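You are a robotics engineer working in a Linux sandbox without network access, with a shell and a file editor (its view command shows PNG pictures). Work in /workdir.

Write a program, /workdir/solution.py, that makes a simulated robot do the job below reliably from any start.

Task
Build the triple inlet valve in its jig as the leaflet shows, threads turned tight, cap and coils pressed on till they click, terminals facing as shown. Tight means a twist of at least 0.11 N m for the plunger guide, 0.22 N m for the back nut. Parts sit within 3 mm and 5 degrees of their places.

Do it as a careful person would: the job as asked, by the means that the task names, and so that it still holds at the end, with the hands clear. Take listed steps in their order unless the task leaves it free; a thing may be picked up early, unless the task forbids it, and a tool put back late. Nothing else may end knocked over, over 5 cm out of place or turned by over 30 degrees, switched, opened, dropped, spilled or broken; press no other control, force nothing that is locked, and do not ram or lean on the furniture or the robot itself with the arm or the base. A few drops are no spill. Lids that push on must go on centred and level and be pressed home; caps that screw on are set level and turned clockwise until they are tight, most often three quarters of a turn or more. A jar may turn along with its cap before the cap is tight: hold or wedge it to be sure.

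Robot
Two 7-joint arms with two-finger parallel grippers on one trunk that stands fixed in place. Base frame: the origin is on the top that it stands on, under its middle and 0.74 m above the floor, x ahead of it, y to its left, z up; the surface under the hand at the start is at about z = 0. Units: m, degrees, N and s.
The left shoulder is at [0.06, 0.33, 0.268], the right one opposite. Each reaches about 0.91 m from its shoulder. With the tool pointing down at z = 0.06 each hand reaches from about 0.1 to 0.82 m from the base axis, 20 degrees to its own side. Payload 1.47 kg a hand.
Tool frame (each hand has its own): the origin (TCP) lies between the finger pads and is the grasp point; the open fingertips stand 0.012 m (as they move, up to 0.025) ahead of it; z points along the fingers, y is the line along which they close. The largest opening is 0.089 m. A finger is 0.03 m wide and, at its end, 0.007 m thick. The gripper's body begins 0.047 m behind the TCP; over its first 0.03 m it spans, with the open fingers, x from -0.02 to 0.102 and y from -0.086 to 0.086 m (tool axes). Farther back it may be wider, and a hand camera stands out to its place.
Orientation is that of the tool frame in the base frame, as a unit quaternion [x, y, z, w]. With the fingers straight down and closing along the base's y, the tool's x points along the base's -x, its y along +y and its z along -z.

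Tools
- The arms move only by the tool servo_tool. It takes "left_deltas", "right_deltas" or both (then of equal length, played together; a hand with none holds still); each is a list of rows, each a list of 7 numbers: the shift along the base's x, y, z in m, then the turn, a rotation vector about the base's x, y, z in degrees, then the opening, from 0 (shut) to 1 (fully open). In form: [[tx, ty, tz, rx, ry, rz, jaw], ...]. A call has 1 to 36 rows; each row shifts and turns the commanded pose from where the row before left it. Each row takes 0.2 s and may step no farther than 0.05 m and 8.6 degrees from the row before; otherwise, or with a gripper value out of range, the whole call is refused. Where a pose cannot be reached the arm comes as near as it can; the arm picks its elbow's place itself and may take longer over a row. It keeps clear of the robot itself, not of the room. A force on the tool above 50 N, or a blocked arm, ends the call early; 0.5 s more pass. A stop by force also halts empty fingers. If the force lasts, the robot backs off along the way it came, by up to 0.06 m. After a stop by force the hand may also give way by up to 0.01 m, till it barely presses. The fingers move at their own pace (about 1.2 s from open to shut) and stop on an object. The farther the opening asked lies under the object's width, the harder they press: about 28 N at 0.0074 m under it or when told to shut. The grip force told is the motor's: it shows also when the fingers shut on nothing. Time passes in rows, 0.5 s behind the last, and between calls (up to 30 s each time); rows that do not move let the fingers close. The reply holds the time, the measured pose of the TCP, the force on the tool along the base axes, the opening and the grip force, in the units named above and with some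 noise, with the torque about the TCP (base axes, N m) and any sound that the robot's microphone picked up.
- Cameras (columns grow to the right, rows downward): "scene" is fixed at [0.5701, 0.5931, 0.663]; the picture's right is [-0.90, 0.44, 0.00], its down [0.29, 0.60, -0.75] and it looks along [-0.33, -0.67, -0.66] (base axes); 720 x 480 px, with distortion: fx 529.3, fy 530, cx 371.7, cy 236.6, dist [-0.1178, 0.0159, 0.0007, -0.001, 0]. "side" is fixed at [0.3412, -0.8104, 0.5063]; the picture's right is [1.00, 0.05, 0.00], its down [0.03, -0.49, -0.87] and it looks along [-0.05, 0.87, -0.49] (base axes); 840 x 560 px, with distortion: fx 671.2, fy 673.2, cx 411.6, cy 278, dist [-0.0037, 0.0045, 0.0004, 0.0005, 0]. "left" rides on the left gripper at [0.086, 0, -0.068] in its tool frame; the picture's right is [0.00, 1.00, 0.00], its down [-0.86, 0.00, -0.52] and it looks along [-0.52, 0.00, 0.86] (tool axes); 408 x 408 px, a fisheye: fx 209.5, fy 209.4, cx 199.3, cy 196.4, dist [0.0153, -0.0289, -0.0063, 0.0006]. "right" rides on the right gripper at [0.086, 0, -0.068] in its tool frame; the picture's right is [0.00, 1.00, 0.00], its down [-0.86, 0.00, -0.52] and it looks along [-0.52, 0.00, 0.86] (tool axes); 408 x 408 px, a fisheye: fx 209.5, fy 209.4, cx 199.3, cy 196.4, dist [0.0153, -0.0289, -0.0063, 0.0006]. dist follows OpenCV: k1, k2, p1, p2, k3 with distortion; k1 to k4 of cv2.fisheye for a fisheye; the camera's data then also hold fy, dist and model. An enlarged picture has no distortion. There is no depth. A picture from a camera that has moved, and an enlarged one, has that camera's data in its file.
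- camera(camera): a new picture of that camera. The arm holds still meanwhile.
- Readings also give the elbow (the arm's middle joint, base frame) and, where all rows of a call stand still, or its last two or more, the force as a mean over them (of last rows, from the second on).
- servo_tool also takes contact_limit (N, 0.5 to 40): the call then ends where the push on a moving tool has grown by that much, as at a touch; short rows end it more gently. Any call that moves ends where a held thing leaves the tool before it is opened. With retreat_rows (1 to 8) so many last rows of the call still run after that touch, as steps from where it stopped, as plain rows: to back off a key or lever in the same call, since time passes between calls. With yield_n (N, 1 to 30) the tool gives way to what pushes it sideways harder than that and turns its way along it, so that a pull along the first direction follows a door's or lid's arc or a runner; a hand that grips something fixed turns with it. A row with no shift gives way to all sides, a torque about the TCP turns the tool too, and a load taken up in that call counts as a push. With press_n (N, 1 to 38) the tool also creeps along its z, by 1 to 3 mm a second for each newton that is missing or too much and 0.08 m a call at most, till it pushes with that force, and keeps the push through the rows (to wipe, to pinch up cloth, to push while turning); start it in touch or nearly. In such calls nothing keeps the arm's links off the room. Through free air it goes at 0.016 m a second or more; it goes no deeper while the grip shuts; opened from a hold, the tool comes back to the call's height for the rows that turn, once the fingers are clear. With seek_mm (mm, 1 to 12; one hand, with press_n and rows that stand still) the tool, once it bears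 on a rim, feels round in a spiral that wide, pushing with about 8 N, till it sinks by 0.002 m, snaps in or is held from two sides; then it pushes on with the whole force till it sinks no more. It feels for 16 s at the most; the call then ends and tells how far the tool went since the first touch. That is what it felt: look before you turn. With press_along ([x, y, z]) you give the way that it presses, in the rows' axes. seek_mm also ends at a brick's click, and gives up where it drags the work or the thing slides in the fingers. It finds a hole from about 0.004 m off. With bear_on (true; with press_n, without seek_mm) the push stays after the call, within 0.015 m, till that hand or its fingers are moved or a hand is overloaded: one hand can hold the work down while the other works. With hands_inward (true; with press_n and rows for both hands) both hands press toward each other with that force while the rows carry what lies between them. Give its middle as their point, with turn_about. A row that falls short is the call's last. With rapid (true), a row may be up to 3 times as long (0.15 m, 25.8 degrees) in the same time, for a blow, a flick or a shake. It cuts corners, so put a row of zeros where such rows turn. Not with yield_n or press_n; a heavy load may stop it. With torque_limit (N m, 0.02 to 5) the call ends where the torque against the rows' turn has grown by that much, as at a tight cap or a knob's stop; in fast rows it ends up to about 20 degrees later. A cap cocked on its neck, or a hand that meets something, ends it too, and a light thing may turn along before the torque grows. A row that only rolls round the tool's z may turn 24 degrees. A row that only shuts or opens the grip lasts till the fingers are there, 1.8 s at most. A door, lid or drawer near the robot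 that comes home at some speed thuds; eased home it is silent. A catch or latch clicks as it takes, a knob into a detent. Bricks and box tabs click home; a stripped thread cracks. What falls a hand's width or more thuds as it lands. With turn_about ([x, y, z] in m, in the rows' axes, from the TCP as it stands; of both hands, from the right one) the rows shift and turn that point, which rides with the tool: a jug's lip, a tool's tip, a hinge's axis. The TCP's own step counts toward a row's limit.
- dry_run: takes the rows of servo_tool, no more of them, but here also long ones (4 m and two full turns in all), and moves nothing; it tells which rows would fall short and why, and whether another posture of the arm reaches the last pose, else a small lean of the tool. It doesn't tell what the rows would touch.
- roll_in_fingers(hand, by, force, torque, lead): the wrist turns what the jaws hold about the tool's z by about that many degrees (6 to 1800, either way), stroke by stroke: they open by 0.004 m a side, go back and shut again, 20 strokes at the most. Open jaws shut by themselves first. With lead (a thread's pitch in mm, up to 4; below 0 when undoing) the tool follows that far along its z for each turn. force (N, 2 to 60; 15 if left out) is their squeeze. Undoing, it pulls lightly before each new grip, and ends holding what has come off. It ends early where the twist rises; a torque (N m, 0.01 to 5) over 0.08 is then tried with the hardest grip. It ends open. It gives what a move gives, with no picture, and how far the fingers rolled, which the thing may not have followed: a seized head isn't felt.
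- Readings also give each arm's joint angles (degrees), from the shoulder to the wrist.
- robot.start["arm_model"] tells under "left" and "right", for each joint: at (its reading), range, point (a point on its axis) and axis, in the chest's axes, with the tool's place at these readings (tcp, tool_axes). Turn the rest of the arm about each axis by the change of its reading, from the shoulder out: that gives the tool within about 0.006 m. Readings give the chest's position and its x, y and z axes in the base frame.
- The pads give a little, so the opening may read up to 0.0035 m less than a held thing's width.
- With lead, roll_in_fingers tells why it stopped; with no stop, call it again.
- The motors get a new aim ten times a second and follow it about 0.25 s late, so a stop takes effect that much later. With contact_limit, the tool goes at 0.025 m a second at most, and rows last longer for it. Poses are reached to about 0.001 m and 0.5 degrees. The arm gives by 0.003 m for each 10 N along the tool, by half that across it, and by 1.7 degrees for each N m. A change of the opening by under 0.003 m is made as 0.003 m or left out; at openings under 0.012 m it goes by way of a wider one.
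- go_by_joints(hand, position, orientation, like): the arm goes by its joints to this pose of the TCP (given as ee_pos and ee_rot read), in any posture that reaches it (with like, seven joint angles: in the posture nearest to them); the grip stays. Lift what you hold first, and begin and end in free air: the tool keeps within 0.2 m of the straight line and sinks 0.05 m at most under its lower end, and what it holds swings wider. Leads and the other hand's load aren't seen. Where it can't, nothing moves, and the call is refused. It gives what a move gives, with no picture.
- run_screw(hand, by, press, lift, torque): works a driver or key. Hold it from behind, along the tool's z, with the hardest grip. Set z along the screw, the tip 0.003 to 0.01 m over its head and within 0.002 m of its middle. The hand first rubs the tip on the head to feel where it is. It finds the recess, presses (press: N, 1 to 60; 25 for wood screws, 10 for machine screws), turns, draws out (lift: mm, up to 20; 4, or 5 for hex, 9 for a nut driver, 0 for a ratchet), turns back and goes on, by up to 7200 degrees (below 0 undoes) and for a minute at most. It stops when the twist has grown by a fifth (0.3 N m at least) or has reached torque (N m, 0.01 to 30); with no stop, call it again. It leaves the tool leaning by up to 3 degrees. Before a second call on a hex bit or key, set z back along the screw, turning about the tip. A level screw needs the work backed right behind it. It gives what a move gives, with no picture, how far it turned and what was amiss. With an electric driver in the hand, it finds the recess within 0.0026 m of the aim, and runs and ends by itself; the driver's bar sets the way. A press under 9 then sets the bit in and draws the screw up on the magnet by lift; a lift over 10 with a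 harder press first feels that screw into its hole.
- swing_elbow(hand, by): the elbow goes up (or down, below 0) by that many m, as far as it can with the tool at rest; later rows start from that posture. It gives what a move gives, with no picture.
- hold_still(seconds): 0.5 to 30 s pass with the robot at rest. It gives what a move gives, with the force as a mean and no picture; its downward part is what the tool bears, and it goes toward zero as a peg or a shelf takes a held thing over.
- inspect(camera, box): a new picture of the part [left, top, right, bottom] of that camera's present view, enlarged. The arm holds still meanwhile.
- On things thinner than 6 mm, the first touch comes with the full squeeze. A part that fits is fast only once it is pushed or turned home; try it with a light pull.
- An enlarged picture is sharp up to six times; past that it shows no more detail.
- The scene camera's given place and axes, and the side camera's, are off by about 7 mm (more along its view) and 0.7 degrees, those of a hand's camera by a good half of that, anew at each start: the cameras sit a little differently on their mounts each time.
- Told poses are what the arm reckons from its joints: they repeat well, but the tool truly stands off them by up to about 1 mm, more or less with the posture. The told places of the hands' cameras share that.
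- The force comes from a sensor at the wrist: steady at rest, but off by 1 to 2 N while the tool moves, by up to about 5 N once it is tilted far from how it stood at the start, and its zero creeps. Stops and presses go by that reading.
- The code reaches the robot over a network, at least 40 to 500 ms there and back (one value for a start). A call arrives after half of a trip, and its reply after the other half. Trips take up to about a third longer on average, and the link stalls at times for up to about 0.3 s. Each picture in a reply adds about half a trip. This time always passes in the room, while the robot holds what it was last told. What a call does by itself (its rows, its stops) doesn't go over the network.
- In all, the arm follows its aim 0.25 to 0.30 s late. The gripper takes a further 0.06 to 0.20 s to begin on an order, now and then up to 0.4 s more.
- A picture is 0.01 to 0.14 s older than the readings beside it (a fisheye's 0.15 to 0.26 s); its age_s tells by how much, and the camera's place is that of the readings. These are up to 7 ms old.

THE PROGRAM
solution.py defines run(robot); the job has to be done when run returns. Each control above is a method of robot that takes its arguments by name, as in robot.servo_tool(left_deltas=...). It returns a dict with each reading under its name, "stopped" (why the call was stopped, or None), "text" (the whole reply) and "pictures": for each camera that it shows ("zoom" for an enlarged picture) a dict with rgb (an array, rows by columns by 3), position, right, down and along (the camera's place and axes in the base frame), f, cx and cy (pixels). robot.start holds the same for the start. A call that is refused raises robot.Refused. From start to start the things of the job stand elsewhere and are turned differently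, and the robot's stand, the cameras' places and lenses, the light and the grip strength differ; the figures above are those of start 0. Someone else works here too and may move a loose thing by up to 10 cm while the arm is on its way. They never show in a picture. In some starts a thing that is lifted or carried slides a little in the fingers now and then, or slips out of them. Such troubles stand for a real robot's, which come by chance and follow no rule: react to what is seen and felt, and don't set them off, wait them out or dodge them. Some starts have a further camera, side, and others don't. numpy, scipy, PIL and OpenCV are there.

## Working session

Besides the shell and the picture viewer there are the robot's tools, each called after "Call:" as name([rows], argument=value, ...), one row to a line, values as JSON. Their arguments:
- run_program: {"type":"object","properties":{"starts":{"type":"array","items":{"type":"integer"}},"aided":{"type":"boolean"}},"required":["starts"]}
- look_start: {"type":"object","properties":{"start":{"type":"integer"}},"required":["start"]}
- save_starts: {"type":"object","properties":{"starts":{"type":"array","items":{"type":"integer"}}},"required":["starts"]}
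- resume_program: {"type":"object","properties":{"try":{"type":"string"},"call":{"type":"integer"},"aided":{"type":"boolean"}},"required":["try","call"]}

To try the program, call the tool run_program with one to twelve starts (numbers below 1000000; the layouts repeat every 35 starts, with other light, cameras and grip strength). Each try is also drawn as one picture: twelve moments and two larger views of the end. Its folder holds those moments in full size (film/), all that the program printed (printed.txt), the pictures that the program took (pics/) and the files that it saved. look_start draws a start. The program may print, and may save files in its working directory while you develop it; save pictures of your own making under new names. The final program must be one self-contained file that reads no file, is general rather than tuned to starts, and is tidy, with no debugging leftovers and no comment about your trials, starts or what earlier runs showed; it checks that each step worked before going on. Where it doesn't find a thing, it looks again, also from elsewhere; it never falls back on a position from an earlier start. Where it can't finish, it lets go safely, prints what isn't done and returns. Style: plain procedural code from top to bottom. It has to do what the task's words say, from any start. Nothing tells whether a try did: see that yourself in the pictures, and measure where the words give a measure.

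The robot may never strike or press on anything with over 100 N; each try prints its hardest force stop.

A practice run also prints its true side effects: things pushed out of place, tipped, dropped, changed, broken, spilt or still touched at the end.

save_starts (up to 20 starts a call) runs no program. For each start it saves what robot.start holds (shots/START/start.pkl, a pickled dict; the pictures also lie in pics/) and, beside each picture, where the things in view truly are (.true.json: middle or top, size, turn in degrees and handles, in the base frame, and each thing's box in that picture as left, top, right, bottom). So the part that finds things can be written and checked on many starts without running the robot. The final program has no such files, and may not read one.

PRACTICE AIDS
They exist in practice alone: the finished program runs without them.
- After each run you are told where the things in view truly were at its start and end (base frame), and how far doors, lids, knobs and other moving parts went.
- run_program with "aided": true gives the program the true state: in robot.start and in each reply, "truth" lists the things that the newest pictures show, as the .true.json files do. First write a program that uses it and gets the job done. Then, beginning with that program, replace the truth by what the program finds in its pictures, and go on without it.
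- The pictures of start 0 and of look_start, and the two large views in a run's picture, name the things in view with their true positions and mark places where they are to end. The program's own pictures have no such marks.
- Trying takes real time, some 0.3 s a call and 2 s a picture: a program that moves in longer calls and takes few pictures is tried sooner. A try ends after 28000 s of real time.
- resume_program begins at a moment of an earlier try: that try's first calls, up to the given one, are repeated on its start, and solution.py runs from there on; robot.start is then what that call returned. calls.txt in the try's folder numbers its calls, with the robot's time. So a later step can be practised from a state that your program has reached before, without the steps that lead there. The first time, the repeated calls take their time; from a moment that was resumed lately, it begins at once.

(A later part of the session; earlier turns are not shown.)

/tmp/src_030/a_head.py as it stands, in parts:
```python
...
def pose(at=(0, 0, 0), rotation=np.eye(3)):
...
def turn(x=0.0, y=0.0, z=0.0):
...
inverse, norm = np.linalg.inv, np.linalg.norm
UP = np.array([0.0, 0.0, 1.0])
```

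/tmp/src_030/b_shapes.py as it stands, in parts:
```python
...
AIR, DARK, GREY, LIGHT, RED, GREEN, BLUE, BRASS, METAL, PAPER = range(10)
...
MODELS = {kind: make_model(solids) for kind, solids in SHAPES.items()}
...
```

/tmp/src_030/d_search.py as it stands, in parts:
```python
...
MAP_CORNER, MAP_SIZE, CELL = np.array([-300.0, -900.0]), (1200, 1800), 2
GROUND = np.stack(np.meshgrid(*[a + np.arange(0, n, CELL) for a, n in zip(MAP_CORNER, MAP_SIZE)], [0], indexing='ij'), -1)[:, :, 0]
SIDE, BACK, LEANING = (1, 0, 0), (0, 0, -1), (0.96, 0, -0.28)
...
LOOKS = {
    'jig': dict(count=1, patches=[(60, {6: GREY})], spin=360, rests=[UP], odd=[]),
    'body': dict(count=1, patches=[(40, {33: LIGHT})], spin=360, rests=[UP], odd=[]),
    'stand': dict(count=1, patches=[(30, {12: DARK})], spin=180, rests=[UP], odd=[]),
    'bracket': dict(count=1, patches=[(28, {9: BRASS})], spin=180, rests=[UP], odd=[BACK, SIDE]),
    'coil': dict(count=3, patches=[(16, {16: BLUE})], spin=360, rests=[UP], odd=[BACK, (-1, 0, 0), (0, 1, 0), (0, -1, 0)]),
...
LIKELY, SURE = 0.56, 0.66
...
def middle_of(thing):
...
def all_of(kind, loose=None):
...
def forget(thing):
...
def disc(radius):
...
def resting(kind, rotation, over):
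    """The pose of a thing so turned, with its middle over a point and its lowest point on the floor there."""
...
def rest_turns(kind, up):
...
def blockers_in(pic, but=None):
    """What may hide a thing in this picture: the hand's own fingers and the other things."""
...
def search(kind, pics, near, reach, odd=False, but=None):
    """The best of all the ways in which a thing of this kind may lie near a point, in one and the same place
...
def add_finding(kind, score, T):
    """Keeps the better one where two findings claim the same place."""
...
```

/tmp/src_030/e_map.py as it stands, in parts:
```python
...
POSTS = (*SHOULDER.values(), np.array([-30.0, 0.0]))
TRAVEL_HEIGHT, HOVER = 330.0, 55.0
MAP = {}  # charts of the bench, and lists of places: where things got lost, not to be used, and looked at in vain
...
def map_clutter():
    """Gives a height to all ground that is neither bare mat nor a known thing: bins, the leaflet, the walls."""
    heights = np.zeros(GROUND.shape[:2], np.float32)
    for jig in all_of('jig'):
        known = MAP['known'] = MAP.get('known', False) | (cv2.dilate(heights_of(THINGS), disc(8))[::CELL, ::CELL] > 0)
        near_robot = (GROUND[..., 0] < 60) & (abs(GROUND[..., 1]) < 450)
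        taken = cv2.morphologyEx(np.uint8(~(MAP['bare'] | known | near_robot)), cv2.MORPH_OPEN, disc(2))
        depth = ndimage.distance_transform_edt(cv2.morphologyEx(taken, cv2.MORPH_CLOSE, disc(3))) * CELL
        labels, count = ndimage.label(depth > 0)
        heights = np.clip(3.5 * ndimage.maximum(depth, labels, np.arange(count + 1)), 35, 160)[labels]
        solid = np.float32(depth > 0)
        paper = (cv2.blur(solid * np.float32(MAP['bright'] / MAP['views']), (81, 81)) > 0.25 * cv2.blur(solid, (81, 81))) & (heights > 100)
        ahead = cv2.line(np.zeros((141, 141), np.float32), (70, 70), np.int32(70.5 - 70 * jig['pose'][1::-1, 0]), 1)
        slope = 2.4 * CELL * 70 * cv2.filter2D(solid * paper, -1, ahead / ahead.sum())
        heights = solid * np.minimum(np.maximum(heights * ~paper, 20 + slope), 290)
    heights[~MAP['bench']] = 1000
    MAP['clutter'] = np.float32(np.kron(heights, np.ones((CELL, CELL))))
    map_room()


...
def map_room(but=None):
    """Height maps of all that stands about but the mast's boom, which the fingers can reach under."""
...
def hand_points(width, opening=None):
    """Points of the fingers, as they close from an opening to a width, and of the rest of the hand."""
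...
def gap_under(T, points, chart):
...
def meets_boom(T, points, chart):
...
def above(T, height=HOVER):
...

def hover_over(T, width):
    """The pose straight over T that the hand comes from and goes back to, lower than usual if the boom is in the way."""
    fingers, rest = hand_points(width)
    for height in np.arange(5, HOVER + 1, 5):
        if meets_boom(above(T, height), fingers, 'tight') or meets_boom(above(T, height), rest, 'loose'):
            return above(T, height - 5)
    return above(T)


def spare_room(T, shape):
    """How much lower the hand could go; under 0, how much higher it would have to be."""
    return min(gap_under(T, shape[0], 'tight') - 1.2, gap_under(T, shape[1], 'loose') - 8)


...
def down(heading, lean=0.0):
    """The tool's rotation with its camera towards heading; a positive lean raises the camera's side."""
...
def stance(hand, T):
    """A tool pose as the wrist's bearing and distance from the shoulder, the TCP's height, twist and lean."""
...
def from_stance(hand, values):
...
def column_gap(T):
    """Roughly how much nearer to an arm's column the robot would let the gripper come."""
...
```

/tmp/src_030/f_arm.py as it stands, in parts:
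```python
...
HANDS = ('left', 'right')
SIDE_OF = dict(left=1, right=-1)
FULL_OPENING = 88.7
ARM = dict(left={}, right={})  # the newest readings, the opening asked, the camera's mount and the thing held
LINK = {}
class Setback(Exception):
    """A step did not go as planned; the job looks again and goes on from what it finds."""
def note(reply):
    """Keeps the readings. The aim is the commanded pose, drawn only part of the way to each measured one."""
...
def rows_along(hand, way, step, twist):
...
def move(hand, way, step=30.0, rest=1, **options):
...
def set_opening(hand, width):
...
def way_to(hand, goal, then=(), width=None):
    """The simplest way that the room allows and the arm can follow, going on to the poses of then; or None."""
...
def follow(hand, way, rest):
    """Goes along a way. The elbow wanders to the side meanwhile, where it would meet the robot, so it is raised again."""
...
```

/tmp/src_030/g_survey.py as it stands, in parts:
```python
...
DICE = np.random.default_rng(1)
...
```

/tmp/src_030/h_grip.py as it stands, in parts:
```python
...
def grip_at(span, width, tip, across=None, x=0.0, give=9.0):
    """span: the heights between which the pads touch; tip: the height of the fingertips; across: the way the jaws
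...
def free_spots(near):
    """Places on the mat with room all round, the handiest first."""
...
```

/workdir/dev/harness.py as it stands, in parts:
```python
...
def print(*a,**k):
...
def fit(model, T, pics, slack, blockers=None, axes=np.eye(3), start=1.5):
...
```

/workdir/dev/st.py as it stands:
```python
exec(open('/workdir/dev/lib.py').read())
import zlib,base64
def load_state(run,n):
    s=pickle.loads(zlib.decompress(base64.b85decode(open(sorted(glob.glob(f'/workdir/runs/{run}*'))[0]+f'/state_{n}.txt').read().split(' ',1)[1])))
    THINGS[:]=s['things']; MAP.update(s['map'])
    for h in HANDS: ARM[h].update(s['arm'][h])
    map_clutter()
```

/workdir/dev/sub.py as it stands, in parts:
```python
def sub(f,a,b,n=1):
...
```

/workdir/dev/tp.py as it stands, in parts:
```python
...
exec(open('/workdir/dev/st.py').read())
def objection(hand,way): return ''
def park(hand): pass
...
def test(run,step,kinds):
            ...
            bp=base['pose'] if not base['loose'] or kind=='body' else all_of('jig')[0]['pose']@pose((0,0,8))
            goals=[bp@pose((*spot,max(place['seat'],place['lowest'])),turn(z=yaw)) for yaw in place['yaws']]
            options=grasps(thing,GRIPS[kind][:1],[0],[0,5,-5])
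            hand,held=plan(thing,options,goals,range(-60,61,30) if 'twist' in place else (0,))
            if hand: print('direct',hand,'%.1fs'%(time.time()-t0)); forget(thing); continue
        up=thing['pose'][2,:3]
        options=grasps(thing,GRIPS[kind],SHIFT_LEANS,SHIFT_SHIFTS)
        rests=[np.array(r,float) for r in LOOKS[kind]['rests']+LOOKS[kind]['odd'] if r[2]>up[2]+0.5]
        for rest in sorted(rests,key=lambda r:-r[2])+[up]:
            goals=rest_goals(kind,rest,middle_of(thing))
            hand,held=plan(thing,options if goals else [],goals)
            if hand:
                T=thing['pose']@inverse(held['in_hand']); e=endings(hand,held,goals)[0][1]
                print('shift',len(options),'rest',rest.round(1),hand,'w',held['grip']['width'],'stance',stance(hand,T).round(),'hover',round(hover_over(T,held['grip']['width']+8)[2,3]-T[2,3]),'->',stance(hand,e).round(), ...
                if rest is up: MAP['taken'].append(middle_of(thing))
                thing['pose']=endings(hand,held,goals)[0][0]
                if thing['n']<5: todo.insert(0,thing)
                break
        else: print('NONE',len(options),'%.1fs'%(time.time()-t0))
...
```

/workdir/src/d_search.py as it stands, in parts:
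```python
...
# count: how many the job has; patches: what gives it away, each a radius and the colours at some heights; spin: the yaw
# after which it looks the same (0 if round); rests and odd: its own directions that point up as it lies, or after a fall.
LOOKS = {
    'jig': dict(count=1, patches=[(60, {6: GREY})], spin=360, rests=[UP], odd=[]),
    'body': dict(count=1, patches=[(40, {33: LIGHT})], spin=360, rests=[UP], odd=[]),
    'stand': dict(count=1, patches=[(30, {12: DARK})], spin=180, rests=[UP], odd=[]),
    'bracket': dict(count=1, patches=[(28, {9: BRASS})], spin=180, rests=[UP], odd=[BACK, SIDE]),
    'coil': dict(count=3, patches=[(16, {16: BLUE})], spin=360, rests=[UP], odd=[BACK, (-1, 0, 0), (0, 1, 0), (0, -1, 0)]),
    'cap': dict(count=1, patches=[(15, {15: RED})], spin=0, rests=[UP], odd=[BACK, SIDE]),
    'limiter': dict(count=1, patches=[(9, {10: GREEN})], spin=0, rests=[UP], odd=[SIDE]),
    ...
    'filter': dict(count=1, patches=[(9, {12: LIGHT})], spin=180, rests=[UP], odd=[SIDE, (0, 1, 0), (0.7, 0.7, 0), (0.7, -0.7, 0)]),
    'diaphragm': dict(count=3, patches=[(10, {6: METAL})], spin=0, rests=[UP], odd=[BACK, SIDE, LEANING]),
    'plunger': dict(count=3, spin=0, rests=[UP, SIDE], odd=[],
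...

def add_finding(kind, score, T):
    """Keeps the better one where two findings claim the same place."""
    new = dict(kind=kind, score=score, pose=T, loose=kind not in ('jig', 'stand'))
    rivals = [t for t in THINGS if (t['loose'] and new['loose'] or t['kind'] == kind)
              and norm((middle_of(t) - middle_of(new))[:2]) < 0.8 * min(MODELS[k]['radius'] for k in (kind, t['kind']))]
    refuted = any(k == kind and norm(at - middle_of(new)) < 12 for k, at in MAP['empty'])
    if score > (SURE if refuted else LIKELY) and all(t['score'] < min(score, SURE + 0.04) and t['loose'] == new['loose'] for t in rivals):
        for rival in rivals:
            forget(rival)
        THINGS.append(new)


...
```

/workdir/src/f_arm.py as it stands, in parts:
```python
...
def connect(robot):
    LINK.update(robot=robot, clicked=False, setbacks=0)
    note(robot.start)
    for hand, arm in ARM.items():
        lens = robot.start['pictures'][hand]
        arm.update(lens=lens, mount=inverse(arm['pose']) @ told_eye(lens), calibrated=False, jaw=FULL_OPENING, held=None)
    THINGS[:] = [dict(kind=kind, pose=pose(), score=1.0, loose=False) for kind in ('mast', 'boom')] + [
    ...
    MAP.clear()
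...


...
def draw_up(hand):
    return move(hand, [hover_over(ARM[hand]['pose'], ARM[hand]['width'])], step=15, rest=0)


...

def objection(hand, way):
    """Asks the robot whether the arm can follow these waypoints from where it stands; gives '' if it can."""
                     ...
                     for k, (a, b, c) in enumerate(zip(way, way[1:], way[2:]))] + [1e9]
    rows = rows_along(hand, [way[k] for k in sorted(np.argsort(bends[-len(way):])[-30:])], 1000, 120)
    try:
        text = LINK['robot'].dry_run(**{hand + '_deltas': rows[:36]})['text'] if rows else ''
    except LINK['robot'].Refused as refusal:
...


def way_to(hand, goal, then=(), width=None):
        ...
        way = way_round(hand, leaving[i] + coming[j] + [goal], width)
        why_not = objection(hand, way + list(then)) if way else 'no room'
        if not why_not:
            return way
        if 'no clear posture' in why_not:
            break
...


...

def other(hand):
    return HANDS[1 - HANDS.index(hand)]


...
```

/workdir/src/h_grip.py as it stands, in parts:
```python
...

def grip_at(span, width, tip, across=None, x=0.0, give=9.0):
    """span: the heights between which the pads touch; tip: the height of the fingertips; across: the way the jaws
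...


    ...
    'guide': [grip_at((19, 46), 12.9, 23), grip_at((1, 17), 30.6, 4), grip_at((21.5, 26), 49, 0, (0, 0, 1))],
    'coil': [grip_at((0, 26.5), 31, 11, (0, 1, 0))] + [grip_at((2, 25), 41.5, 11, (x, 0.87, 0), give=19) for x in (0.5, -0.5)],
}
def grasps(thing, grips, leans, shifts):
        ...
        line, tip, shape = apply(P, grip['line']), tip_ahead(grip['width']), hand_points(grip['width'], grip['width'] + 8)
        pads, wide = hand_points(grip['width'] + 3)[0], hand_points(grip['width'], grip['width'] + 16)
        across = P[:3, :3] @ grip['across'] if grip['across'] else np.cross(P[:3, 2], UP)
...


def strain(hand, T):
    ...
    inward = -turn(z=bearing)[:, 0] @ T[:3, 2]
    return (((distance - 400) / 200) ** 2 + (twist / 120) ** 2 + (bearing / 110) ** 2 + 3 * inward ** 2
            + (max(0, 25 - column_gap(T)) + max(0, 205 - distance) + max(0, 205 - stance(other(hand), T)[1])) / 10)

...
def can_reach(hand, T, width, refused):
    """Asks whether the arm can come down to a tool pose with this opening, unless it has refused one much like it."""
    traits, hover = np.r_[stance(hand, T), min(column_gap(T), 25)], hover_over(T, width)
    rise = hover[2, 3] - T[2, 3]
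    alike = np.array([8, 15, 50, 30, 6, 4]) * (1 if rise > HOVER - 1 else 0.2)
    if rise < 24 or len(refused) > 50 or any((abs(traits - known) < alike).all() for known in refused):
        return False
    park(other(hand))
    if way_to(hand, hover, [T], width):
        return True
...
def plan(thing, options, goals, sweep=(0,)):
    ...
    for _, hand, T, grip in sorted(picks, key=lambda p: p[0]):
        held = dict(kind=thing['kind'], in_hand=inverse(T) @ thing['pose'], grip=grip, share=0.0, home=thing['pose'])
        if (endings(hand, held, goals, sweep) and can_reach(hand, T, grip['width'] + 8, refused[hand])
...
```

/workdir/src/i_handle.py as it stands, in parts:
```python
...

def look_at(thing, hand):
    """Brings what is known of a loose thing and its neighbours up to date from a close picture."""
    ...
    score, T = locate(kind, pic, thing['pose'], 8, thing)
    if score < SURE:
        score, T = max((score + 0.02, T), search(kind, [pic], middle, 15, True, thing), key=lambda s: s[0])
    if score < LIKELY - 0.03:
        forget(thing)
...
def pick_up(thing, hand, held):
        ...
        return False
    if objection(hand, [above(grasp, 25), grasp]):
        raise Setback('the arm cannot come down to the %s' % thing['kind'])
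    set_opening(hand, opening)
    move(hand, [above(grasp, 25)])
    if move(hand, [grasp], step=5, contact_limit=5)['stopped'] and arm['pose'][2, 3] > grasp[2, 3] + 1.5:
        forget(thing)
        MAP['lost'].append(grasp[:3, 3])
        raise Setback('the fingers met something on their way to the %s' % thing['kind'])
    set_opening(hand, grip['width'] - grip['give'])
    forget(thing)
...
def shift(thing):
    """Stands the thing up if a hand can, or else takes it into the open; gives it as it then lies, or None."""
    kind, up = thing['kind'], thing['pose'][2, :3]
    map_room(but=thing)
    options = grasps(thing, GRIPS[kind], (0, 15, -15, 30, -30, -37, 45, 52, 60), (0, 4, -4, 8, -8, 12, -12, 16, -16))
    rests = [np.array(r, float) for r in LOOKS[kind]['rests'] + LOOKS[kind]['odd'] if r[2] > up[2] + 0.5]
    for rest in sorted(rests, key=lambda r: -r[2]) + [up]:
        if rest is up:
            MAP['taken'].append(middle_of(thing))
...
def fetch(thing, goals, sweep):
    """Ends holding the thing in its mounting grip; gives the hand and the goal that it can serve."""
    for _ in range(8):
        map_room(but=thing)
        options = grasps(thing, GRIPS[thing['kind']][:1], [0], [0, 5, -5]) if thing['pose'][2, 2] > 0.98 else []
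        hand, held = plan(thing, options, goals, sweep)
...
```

```bash
cd /workdir; cat > /tmp/ed10.py <<'EOF'
exec(open('/workdir/dev/sub.py').read())
# hover along the fingers
s=open('/workdir/src/e_map.py').read()
a=s.index('def hover_over('); b=s.index('def spare_room(')
s=s[:a]+'''def hover_over(T, width):
    """The pose that the hand comes from and goes back to: a little up, then back along the fingers as far as is free."""
    (fingers, rest), hover = hand_points(width), T
    least = min(gap_under(T, rest, 'loose'), 8)
    for farther in (above(T, CLEAR) @ pose((0, 0, -back)) for back in np.linspace(0, HOVER - CLEAR, 10)):
        if meets_boom(farther, fingers, 'tight') or gap_under(farther, rest, 'loose') < least:
            break
        hover = farther
    return hover


'''+s[b:]
open('/workdir/src/e_map.py','w').write(s)
sub('e', "TRAVEL_HEIGHT, HOVER = 330.0, 55.0", "TRAVEL_HEIGHT, HOVER, CLEAR = 330.0, 55.0, 10.0")
# bins overhang
sub('e', "        heights = solid * np.minimum(np.maximum(heights * ~paper, 20 + slope), 290)\n",
 "        rims = cv2.dilate(np.float32(heights * solid * (heights > 100) * ~paper), disc(13))\n        heights = np.maximum(solid * np.minimum(np.maximum(heights * ~paper, 20 + slope), 290), rims)\n")
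sub('e', '''"""Gives a height to all ground that is neither bare mat nor a known thing: bins, the leaflet, the walls."""''',
 '''"""Gives a height to all ground that is neither bare mat nor a known thing: bins with their jutting rims,
    the sloping leaflet, the walls."""''')
sub('f', '''    return move(hand, [hover_over(ARM[hand]['pose'], ARM[hand]['width'])], step=15, rest=0)''',
 '''    here = ARM[hand]['pose']
    return move(hand, [above(here, CLEAR), hover_over(here, ARM[hand]['width'])], step=15, rest=0)''')
# objections with the planned opening; a real journey tries every way
sub('f', "def objection(hand, way):", "def objection(hand, way, width=None):")
sub('f', "    rows = rows_along(hand, [way[k] for k in sorted(np.argsort(bends[-len(way):])[-30:])], 1000, 120)\n",
 "    rows = rows_along(hand, [way[k] for k in sorted(np.argsort(bends[-len(way):])[-30:])], 1000, 120)\n    rows = [row[:6] + [min(width / FULL_OPENING, 1.0)] if width else row for row in rows]\n")
sub('f', "objection(hand, way + list(then)) if", "objection(hand, way + list(then), width) if")
sub('f', "        if 'no clear posture' in why_not:", "        if then and 'no clear posture' in why_not:")
# wrist
sub('f', '''def other(hand):''', '''def right_wrist(hand):
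    """Brings a wrist that has flipped over back to its usual posture, high over open bench."""
    arm = ARM[hand]
    for bearing in SIDE_OF[hand] * np.array([0, -25, 25, -50, 50]):
        spot = from_stance(hand, (bearing, 320, 260, 0, 0))
        crowded = MAP['clutter'][::CELL, ::CELL][norm(GROUND - spot[:3, 3] * (1, 1, 0), axis=-1) < 260].max() > 180
        way = arm['joints'][5] < 0 and not crowded and way_to(hand, spot)
        if way:
            park(other(hand))
            follow(hand, way, 0)
        if way and arm['joints'][5] < 0:
            note(LINK['robot'].go_by_joints(hand=hand, position=list(spot[:3, 3] / 1000), like=[*arm['joints'][:4], 0, 70, 0],
                                            orientation=list(Rotation.from_matrix(spot[:3, :3]).as_quat())))


def other(hand):''')
sub('f', "calibrated=False, jaw=FULL_OPENING, held=None)", "calibrated=False, jaw=FULL_OPENING, held=None,\n                   failed=[])")
# planning
sub('h', '''    traits, hover = np.r_[stance(hand, T), min(column_gap(T), 25)], hover_over(T, width)
    rise = hover[2, 3] - T[2, 3]
    alike = np.array([8, 15, 50, 30, 6, 4]) * (1 if rise > HOVER - 1 else 0.2)
    if rise < 24 or len(refused) > 50 or any((abs(traits - known) < alike).all() for known in refused):
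        return False
    park(other(hand))
    if way_to(hand, hover, [T], width):''', '''    traits, hover = np.r_[stance(hand, T), min(column_gap(T), 25)], hover_over(T, width)
    if (norm(hover - T) < 35 or len(refused) > 60 or any((abs(traits - known) < (8, 15, 50, 30, 6, 4)).all() for known in refused)
            or any((abs(traits[:5] - known) < (5, 15, 15, 80, 6)).all() for known in ARM[hand]['failed'])):
        return False
    park(other(hand))
    if way_to(hand, hover, [above(T, CLEAR), T], width):''')
sub('h', '''        held = dict(kind=thing['kind'], in_hand''', '''        if thing['pose'][2, 2] < -0.9 and not LOOKS[thing['kind']]['spin']:
            thing['pose'] = resting(thing['kind'], down(np.degrees(np.arctan2(-T[1, 2], -T[0, 2]))), middle_of(thing))
        held = dict(kind=thing['kind'], in_hand''')
sub('h', "pads, wide = hand_points(grip['width'] + 3)[0], ", "pads, wide = np.vstack(hand_points(grip['width'] + 3)), ")
sub('h', "+ 3 * inward ** 2\n            + (max(0, 25 - column_gap(T)) + max(0, 205 - distance)", "+ 3 * inward ** 2 + 6 * max(0, inward - 0.3)\n            + (max(0, 25 - column_gap(T)) + max(0, 225 - distance)")
sub('h', '''def grip_at(span, width, tip, across=None, x=0.0, give=9.0):''', '''def grip_at(span, width, tip, across=None, x=0.0, give=9.0):''')
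sub('h', '''[grip_at((0, 26.5), 31, 11, (0, 1, 0))] + [''', '''[grip_at((0, 26.5), 31, 11, (0, 1, 0)), grip_at((11, 15.5), 26.5, 0, (0, 0, 1))]
            + [''')
# pick
sub('i', '''    if objection(hand, [above(grasp, 25), grasp]):
        raise Setback('the arm cannot come down to the %s' % thing['kind'])
    set_opening(hand, opening)
    move(hand, [above(grasp, 25)])
    if move(hand, [grasp], step=5, contact_limit=5)['stopped'] and arm['pose'][2, 3] > grasp[2, 3] + 1.5:
        forget(thing)
        MAP['lost'].append(grasp[:3, 3])
        raise Setback('the fingers met something on their way to the %s' % thing['kind'])
''', '''    set_opening(hand, opening)
    way = [above(grasp, CLEAR) @ pose((0, 0, -20)), above(grasp, CLEAR), grasp]
    if objection(hand, way) or move(hand, way, step=5, contact_limit=5)['stopped'] and arm['pose'][2, 3] > grasp[2, 3] + 1.5:
        arm['failed'].append(stance(hand, grasp))
        thing['fallen'] = True
        raise Setback('the hand did not get down to the %s' % thing['kind'])
''')
sub('i', '''    kind, up = thing['kind'], thing['pose'][2, :3]
    map_room(but=thing)
''', '''    kind, up = thing['kind'], thing['pose'][2, :3]
    map_room(but=thing)
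''')
sub('i', '''    rests = [np.array(r, float) for r in LOOKS[kind]['rests'] + LOOKS[kind]['odd'] if r[2] > up[2] + 0.5]
    for rest in sorted(rests, key=lambda r: -r[2]) + [up]:
''', '''    rests = np.array(LOOKS[kind]['rests'] + LOOKS[kind]['odd'])
    for rest in [*rests[:np.argmax(rests @ up)], up]:
''')
sub('i', '"""Stands the thing up if a hand can, or else takes it into the open;', '"""Turns the thing a step towards upright, or else takes it into the open;')
sub('i', '''    for _ in range(8):
        map_room(but=thing)
''', '''    for _ in range(10):
        for hand in HANDS:
            right_wrist(hand)
        map_room(but=thing)
''')
sub('i', '''    if score < SURE:
        score, T = max((score + 0.02, T), search(kind, [pic], middle, 15, True, thing), key=lambda s: s[0])
''', '''    if score < SURE or thing.get('fallen'):
        score, T = max((score + 0.02, T), search(kind, [pic], middle, 15, True, thing), key=lambda s: s[0])
    if thing.pop('fallen', False) and BACK in LOOKS[kind]['odd'] and abs(T[2, 2]) > 0.9:
        T = max(T, resting(kind, T[:3, :3] @ turn(x=180), middle_of(dict(thing, pose=T))), key=lambda T: evidence(thing, T, pic))
''')
sub('i', '''def look_at(thing, hand):''', '''def evidence(thing, T, pic):
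    """How many more of its edges the picture shows than it lacks, if the thing has this pose."""
    _, share, matches = fit(MODELS[thing['kind']], T, [pic], (1.5, 1.5, 0, 0, 0, 2), [blockers_in(pic, thing)], start=1.0)
    return (share - 0.35) * sum(len(points) for points, *_ in matches)


def look_at(thing, hand):''')
sub('d', "def add_finding(kind, score, T):", "def add_finding(kind, score, T, fallen):")
sub('d', "loose=kind not in ('jig', 'stand'))", "loose=kind not in ('jig', 'stand'), fallen=fallen)")
sub('d', "add_finding(kind, score, T)\n", "add_finding(kind, score, T, odd)\n")
sub('d', "rests and odd: its own directions that point up as it lies, or after a fall.", "rests and odd: its own directions that point up as it lies, or after a fall,\n# each a turn of the hand away from one listed before it.")
sub('d', "{33: LIGHT})], spin=360, rests=[UP], odd=[]),", "{33: LIGHT})], spin=360, rests=[UP], odd=[(0.925, 0, 0.38), SIDE, (-1, 0, 0), (0.345, 0, -0.939)]),")
sub('d', "rests=[UP], odd=[BACK, SIDE]),\n    'coil'", "rests=[UP], odd=[(0, 0.94, 0.34), (0, -0.94, 0.34), BACK]),\n    'coil'")
sub('d', "odd=[BACK, (-1, 0, 0), (0, 1, 0), (0, -1, 0)]", "odd=[(-1, 0, 0), BACK, (0, 1, 0), (0, -1, 0)]")
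sub('d', "{15: RED})], spin=0, rests=[UP], odd=[BACK, SIDE]", "{15: RED})], spin=0, rests=[UP], odd=[SIDE, BACK]")
sub('d', "odd=[BACK, SIDE, LEANING]", "odd=[SIDE, LEANING, BACK]")
EOF
python3 /tmp/ed10.py; sed -i "s/        for h in HANDS: ARM\[h\].update(s\['arm'\]\[h\])/&/" dev/st.py; sed -i "s/for h in HANDS: ARM\[h\].update(s\['arm'\]\[h\])/for h in HANDS: ARM[h].update(dict(failed=[]),**s['arm'][h])/" dev/st.py dev/harness.py; sed -i "s/def objection(hand,way):/def objection(hand,way,width=None):/; s/rests=\[np.array(r,float).*/rests=np.array(LOOKS[kind]['rests']+LOOKS[kind]['odd'])/; s/for rest in sorted(rests,key=lambda r:-r\[2\])+\[up\]/for rest in [*rests[:np.argmax(rests@up)],up]/; s/round(hover_over(T,held\['grip'\]\['width'\]+8)\[2,3\]-T\[2,3\])/round(norm(hover_over(T,held['grip']['width']+8)-T))/" dev/tp.py
cat > dev/q.py <<'EOF'
__name__='x'
exec(open('/workdir/dev/tp.py').read())
_ls=load_state
for kind,looks in LOOKS.items():
    if kind in('jig','stand'): continue
    for up in (looks['rests']+looks['odd'])[1:]:
        def load_state(run,n):
            _ls(run,n)
            t=all_of(kind)[0]
            for o in all_of(kind)[1:]: o['loose']=False
            t['loose']=True
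            t['pose']=resting(kind,turn(z=DICE.uniform(0,360))@rest_turns(kind,up)[0],free_spots(np.array([300,0,0]))[1])
        print('---',kind,up); test('030_start11',1,[kind])
EOF
python3 dev/q.py 2>&1 | sed 's/030_start11 //' | cut -c1-150
```

```text
--- body (0.925, 0, 0.38)
body [332. 204.  42.] up 0.38 shift 199 rest [0. 0. 1.] left w 29.8 stance [-26. 293.  84.  30.   0.] hover 55 -> [  33.  258.   39. -110.   68.] 0.6s
body [336. 212.  31.] up 1.00 direct left 0.1s
--- body (1, 0, 0)
body [332. 204.  42.] up 0.00 shift 128 rest [0. 0. 1.] left w 29.8 stance [-22. 373.  84.  13. -15.] hover 55 -> [  6. 282.  44. -77.  75.] 0.4s
body [432. 104.  31.] up 1.00 direct left 0.1s
--- body (-1, 0, 0)
body [332. 204.  43.] up 0.00 shift 74 rest [0. 0. 1.] left w 29.8 stance [-51. 304.  30. -75. -30.] hover 54 -> [ -31.  285.   46. -102.   60.] 0.5s
body [172.  40.  31.] up 1.00 direct right 0.1s
--- body (0.345, 0, -0.939)
body [332. 204.  24.] up -0.94 shift 130 rest [0.9 0.  0.4] left w 29.8 stance [-10. 235.  44. 124. -15.] hover 55 -> [-32. 398.  75. -49.  77.] 4.1s
body [ 440. -132.   42.] up 0.38 shift 225 rest [0. 0. 1.] right w 29.8 stance [  29.  431.   84. -109.    0.] hover 55 -> [  46.  304.   39. -105.   
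body [ 408. -336.   31.] up 1.00 direct right 0.1s
--- bracket (0, 0.94, 0.34)
bracket [332. 204.  39.] up 0.34 shift 124 rest [0. 0. 1.] right w 36 stance [ 75. 666.  53.  57. -30.] hover 54 -> [ 49. 339.  32.  85.  40.] 2.7s
bracket [172.  40.   4.] up 1.00 direct left 0.1s
--- bracket (0, -0.94, 0.34)
bracket [332. 204.  39.] up 0.34 shift 120 rest [0. 0. 1.] right w 36 stance [ 47. 572.  49. -91. -37.] hover 53 -> [ 53. 347.  29.  83.  33.] 1.8s
bracket [172.  40.   4.] up 1.00 direct left 0.1s
--- bracket (0, 0, -1)
bracket [332. 204.   5.] up -1.00 shift 53 rest [ 0.  0. -1.] left w 36 stance [-25. 300.  26.  26.  -0.] hover 55 -> [-69. 311.  26.  -6.   0.] 0.9s
bracket [172.  40.   5.] up -1.00 shift 53 rest [ 0.  0. -1.] right w 36 stance [ 73. 387.  26.  32.  -0.] hover 55 -> [ 74. 382.  26.  21.  -0.] 0.8s
bracket [168.  36.   5.] up -1.00 shift 53 rest [ 0.  0. -1.] right w 36 stance [ 74. 382.  26.  21.  -0.] hover 55 -> [ 23. 397.  26.  70.  -0.] 0.9s
bracket [ 424. -172.    5.] up -1.00 shift 60 rest [ 0.  0. -1.] right w 36 stance [ 23. 397.  26.  70.  -0.] hover 55 -> [ 23. 397.  26.  38.   0.] 1
bracket [ 424. -172.    5.] up -1.00 shift 49 rest [ 0.  0. -1.] right w 36 stance [ 23. 397.  26.  38.   0.] hover 55 -> [ -1. 348.  26.  -8.  -0.] 1
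--- coil (-1, 0, 0)
coil [332. 204.  21.] up 0.00 shift 242 rest [0. 0. 1.] left w 31 stance [-57. 237.  29. -96. -37.] hover 53 -> [ -30.  289.   28. -103.   53.] 0.9s
coil [172.  40.  13.] up 1.00 direct right 0.1s
--- coil (0, 0, -1)
coil [332. 204.  13.] up -1.00 shift 325 rest [-1.  0.  0.] left w 31 stance [ -0. 277.  29.  88. -30.] hover 54 -> [ -26.  300.   27. -109.   60.] 1.
coil [172.  40.  21.] up 0.00 shift 193 rest [-1.  0.  0.] right w 31 stance [ 73. 387.  30. -28.   0.] hover 55 -> [ 74. 382.  30. -26.   0.] 1.6s
coil [168.  36.  21.] up 0.00 shift 203 rest [-1.  0.  0.] left w 31 stance [-70. 313.  30. -63.   0.] hover 55 -> [-25. 300.  30.  78.   0.] 1.8s
coil [332. 204.  21.] up 0.00 shift 203 rest [-1.  0.  0.] left w 31 stance [-25. 300.  30.  78.   0.] hover 55 -> [-23. 300.  30.  66.   0.] 2.1s
coil [336. 212.  21.] up 0.00 shift 219 rest [-1.  0.  0.] left w 31 stance [-23. 300.  30.  66.  -0.] hover 55 -> [ -5. 309.  30.  64.  -0.] 2.3s
--- coil (0, 1, 0)
coil [332. 204.  16.] up 0.00 shift 80 rest [-1.  0.  0.] right w 26.5 stance [ 51. 595.  30. -86. -30.] hover 54 -> [ 52. 260.  27. -55.  60.] 0.6s
coil [ 440. -132.   21.] up 0.00 shift 174 rest [-1.  0.  0.] right w 31 stance [ 27. 428.  30.  60.   0.] hover 55 -> [ 74. 381.  30. -32.   0.] 2.0s
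coil [168.  36.  21.] up 0.00 shift 199 rest [0. 0. 1.] left w 31 stance [-40. 294.  29.  82. -37.] hover 53 -> [-31. 267.  28. -97.  53.] 0.7s
coil [168.  36.  13.] up 1.00 direct right 0.1s
--- coil (0, -1, 0)
coil [332. 204.  16.] up 0.00 shift 106 rest [-1.  0.  0.] right w 26.5 stance [  51.  556.   30. -104.  -30.] hover 54 -> [  4. 252.  27.  51.  60.] 
coil [ 440. -132.   21.] up 0.00 shift 122 rest [-1.  0.  0.] right w 31 stance [ 36. 402.  29. -72.  15.] hover 55 -> [-12. 322.  29.  73.  15.] 0.9s
coil [ 408. -336.   21.] up 0.00 shift 251 rest [0. 0. 1.] right w 31 stance [ 15. 429.  29.  46. -30.] hover 54 -> [-39. 271.  29.  89.  60.] 0.7s
coil [ 408. -336.   13.] up 1.00 direct right 0.1s
--- cap (1, 0, 0)
cap [332. 204.  16.] up 0.00 shift 97 rest [0. 0. 1.] right w 31 stance [ 50. 593.  29. -86. -30.] hover 54 -> [ 44. 472.  29.  62.  60.] 1.0s
cap [336. 212.   9.] up 1.00 direct left 0.2s
--- cap (0, 0, -1)
cap [332. 204.   9.] up -1.00 shift 1776 rest [1. 0. 0.] left w 31 stance [ -2. 343.  29.  60. -30.] hover 49 -> [  23.  277.   28. -108.   60.] 11.0s
cap [336. 212.  16.] up 0.00 shift 145 rest [0. 0. 1.] left w 31 stance [-42. 387.  29. -43. -30.] hover 54 -> [-24. 246.  29. -97.  60.] 1.0s
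cap [172.  40.   9.] up 1.00 direct right 0.2s
--- limiter (1, 0, 0)
limiter [332. 204.   9.] up 0.00 shift 85 rest [1. 0. 0.] left w 18 stance [-25. 300.  26.  58.  -0.] hover 55 -> [-69. 311.  26.  64.  -0.] 1.6s
limiter [172.  40.   9.] up 0.00 shift 36 rest [1. 0. 0.] right w 18 stance [ 73. 387.  26. -78.  -0.] hover 55 -> [ 74. 381.  26. -37.  -0.] 1.0s
limiter [168.  36.   9.] up 0.00 shift 52 rest [1. 0. 0.] right w 18 stance [ 74. 381.  26. -37.  -0.] hover 55 -> [  9. 377.  26.  62.   0.] 1.6s
limiter [ 432. -268.    9.] up 0.00 shift 90 rest [1. 0. 0.] right w 18 stance [  9. 377.  26.  62.   0.] hover 55 -> [ 10. 377.  26. -66.   0.] 1.7s
limiter [ 432. -268.    9.] up 0.00 shift 90 rest [1. 0. 0.] right w 18 stance [ 10. 377.  26. -66.   0.] hover 55 -> [ -7. 354.  26. -61.   0.] 1.3s
--- nut (1, 0, 0)
nut [332. 204.  19.] up 0.00 shift 108 rest [0. 0. 1.] left w 37.4 stance [-57. 295.  29. -75. -37.] hover 53 -> [-29. 250.  27. -94.  53.] 1.3s
nut [172.  40.   5.] up 1.00 direct right 0.2s
--- guide (1, 0, 0)
guide [332. 204.  15.] up 0.00 shift 228 rest [0. 0. 1.] left w 12.9 stance [-25. 385.  30.  -0. -15.] hover 55 -> [ -21.  294.   47. -110.   75.] 0.5
guide [172.  40.  24.] up 1.00 direct right 0.2s
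--- guide (0.96, 0, -0.28)
guide [332. 204.  12.] up -0.28 shift 228 rest [0. 0. 1.] right w 12.9 stance [ 77. 495.  29. 121. -37.] hover 53 -> [ -8. 374.  41.  95.  69.] 0.9s
guide [ 440. -132.   24.] up 1.00 direct right 0.2s
--- filter (1, 0, 0)
filter [332. 204.   9.] up 0.00 shift 96 rest [1. 0. 0.] left w 18 stance [-26. 301.  26. -65.   0.] hover 55 -> [-23. 302.  26.  65.   0.] 2.2s
filter [336. 212.   9.] up 0.00 shift 91 rest [1. 0. 0.] left w 18 stance [-23. 302.  26.  65.  -0.] hover 55 -> [ -4. 310.  26.  68.  -0.] 2.5s
filter [368. 304.   9.] up 0.00 shift 66 rest [1. 0. 0.] left w 18 stance [ -4. 310.  26.  68.   0.] hover 55 -> [-68. 312.  26.  76.   0.] 2.1s
filter [172.  40.   9.] up 0.00 shift 41 rest [1. 0. 0.] right w 18 stance [ 73. 388.  26. -65.   0.] hover 55 -> [ 73. 385.  26. -29.   0.] 0.7s
filter [168.  36.   9.] up 0.00 shift 69 rest [1. 0. 0.] right w 18 stance [ 73. 385.  26. -29.  -0.] hover 55 -> [ -0. 350.  26.  61.   0.] 0.9s
--- filter (0, 1, 0)
filter [332. 204.   9.] up 0.00 shift 91 rest [0. 1. 0.] left w 18 stance [-24. 300.  26.  89.  -0.] hover 55 -> [-23. 302.  26.  60.  -0.] 2.1s
filter [336. 212.   9.] up 0.00 shift 89 rest [0. 1. 0.] left w 18 stance [-23. 302.  26.  60.  -0.] hover 55 -> [-70. 312.  26. -66.   0.] 2.6s
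filter [172.  40.   9.] up 0.00 shift 68 rest [0. 1. 0.] right w 18 stance [ 73. 383.  26. -29.   0.] hover 55 -> [ 74. 378.  26. -25.   0.] 2.5s
filter [168.  36.   9.] up 0.00 shift 76 rest [0. 1. 0.] left w 18 stance [-70. 315.  26. -61.   0.] hover 55 -> [-76. 420.  26.  29.   0.] 2.4s
filter [156. -76.   9.] up 0.00 shift 54 rest [0. 1. 0.] left w 18 stance [-76. 420.  26.  29.   0.] hover 55 -> [-76. 420.  26.  32.  -0.] 1.0s
--- filter (0.7, 0.7, 0)
filter [332. 204.   9.] up 0.00 shift 92 rest [0.7 0.7 0. ] left w 18 stance [-24. 302.  26.  46.  -0.] hover 55 -> [-22. 301.  26.  73.  -0.] 2.9s
filter [336. 212.   9.] up 0.00 shift 91 rest [0.7 0.7 0. ] left w 18 stance [-22. 301.  26.  73.  -0.] hover 55 -> [ -4. 311.  26.  66.  -0.] 2.5s
filter [368. 304.   9.] up 0.00 shift 66 rest [0.7 0.7 0. ] left w 18 stance [ -4. 311.  26.  66.   0.] hover 55 -> [ -3. 306.  26.  64.   0.] 2.2s
filter [364. 312.   9.] up 0.00 shift 66 rest [0.7 0.7 0. ] left w 18 stance [ -3. 306.  26.  64.   0.] hover 55 -> [ 16. 316.  26.  75.   0.] 2.1s
filter [364. 412.   9.] up 0.00 shift 105 rest [0.7 0.7 0. ] left w 18 stance [ 16. 316.  26.  75.   0.] hover 55 -> [ 17. 319.  26.  66.   0.] 2.8s
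--- filter (0.7, -0.7, 0)
filter [332. 204.   9.] up 0.00 shift 100 rest [ 0.7 -0.7  0. ] left w 18 stance [-24. 299.  26. -72.  -0.] hover 55 -> [-68. 309.  26. -66.  -0.] 2.8
filter [172.  40.   9.] up 0.00 shift 72 rest [ 0.7 -0.7  0. ] right w 18 stance [ 73. 390.  26. -27.   0.] hover 55 -> [ 73. 385.  26. -33.   0.] 1.6
filter [168.  36.   9.] up 0.00 shift 66 rest [ 0.7 -0.7  0. ] right w 18 stance [ 73. 385.  26. -33.  -0.] hover 55 -> [ -0. 349.  26.  77.  -0.] 1.5
filter [ 408. -336.    9.] up 0.00 shift 114 rest [ 0.7 -0.7  0. ] right w 18 stance [ -0. 349.  26.  77.  -0.] hover 55 -> [ -0. 349.  26.  71.  -0.]
filter [ 408. -336.    9.] up 0.00 shift 109 rest [ 0.7 -0.7  0. ] right w 18 stance [ -0. 349.  26.  71.   0.] hover 55 -> [-16. 382.  26.  62.   0.]
--- diaphragm (1, 0, 0)
diaphragm [332. 204.   9.] up 0.00 shift 87 rest [1. 0. 0.] left w 18.1 stance [-24. 301.  26.  68.   0.] hover 55 -> [-22. 301.  26.  72.  -0.] 2.5s
diaphragm [336. 212.   9.] up 0.00 shift 84 rest [1. 0. 0.] left w 18.1 stance [-22. 301.  26.  72.   0.] hover 55 -> [ -4. 311.  26.  65.   0.] 2.2s
diaphragm [368. 304.   9.] up 0.00 shift 61 rest [1. 0. 0.] left w 18.1 stance [ -4. 311.  26.  65.   0.] hover 55 -> [ -3. 306.  26.  65.   0.] 1.9s
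diaphragm [364. 312.   9.] up 0.00 shift 63 rest [1. 0. 0.] left w 18.1 stance [ -3. 306.  26.  65.   0.] hover 55 -> [ 16. 316.  26.  72.   0.] 2.0s
diaphragm [364. 412.   9.] up 0.00 shift 93 rest [1. 0. 0.] left w 18.1 stance [ 16. 316.  26.  72.  -0.] hover 55 -> [ 17. 318.  26.  77.  -0.] 2.1s
--- diaphragm (0.96, 0, -0.28)
diaphragm [332. 204.   8.] up -0.28 shift 75 rest [1. 0. 0.] left w 18.1 stance [-14. 323.  29.  64. -15.] hover 55 -> [-67. 307.  30. -66.   1.] 0.9s
diaphragm [172.  40.   9.] up 0.00 shift 67 rest [1. 0. 0.] right w 18.1 stance [ 73. 390.  26. -26.  -0.] hover 55 -> [ 73. 385.  26. -27.  -0.] 1.0s
diaphragm [168.  36.   9.] up 0.00 shift 57 rest [1. 0. 0.] left w 18.1 stance [-69. 311.  26. -65.   0.] hover 55 -> [-24. 298.  26. -71.   0.] 0.8s
diaphragm [332. 204.   9.] up 0.00 shift 85 rest [1. 0. 0.] left w 18.1 stance [-24. 298.  26. -71.   0.] hover 55 -> [-22. 298.  26. -62.   0.] 1.9s
diaphragm [336. 212.   9.] up 0.00 shift 98 rest [1. 0. 0.] left w 18.1 stance [-22. 298.  26. -62.   0.] hover 55 -> [ -4. 308.  26. -68.   0.] 2.3s
--- diaphragm (0, 0, -1)
diaphragm [332. 204.   6.] up -1.00 shift 1455 rest [ 1.   0.  -0.3] left w 18.1 stance [-21. 372.  29.  17. -15.] hover 55 -> [ -25.  283.   28. -105
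diaphragm [172.  40.   8.] up -0.28 shift 62 rest [1. 0. 0.] right w 18.1 stance [ 78. 328.  29. -28.  15.] hover 55 -> [ 73. 388.  30. -36.  -1.] 0.7
diaphragm [168.  36.   9.] up 0.00 shift 49 rest [1. 0. 0.] right w 18.1 stance [ 73. 385.  26. -37.   0.] hover 55 -> [ 73. 385.  26. -38.  -0.] 0.8s
diaphragm [168.  36.   9.] up 0.00 shift 49 rest [1. 0. 0.] left w 18.1 stance [-69. 312.  26. 104.   0.] hover 55 -> [-24. 301.  26.  79.   0.] 0.8s
diaphragm [332. 204.   9.] up 0.00 shift 82 rest [1. 0. 0.] left w 18.1 stance [-24. 301.  26.  79.   0.] hover 55 -> [-22. 302.  26.  70.   0.] 1.9s
--- plunger (1, 0, 0)
plunger [332. 204.   4.] up 0.00 shift 89 rest [0. 0. 1.] left w 8 stance [ 18. 247.  27. -97.  52.] hover 52 -> [-38. 325.  30.  73. -38.] 0.8s
plunger [176.  32.  15.] up 1.00 direct right 0.2s
```

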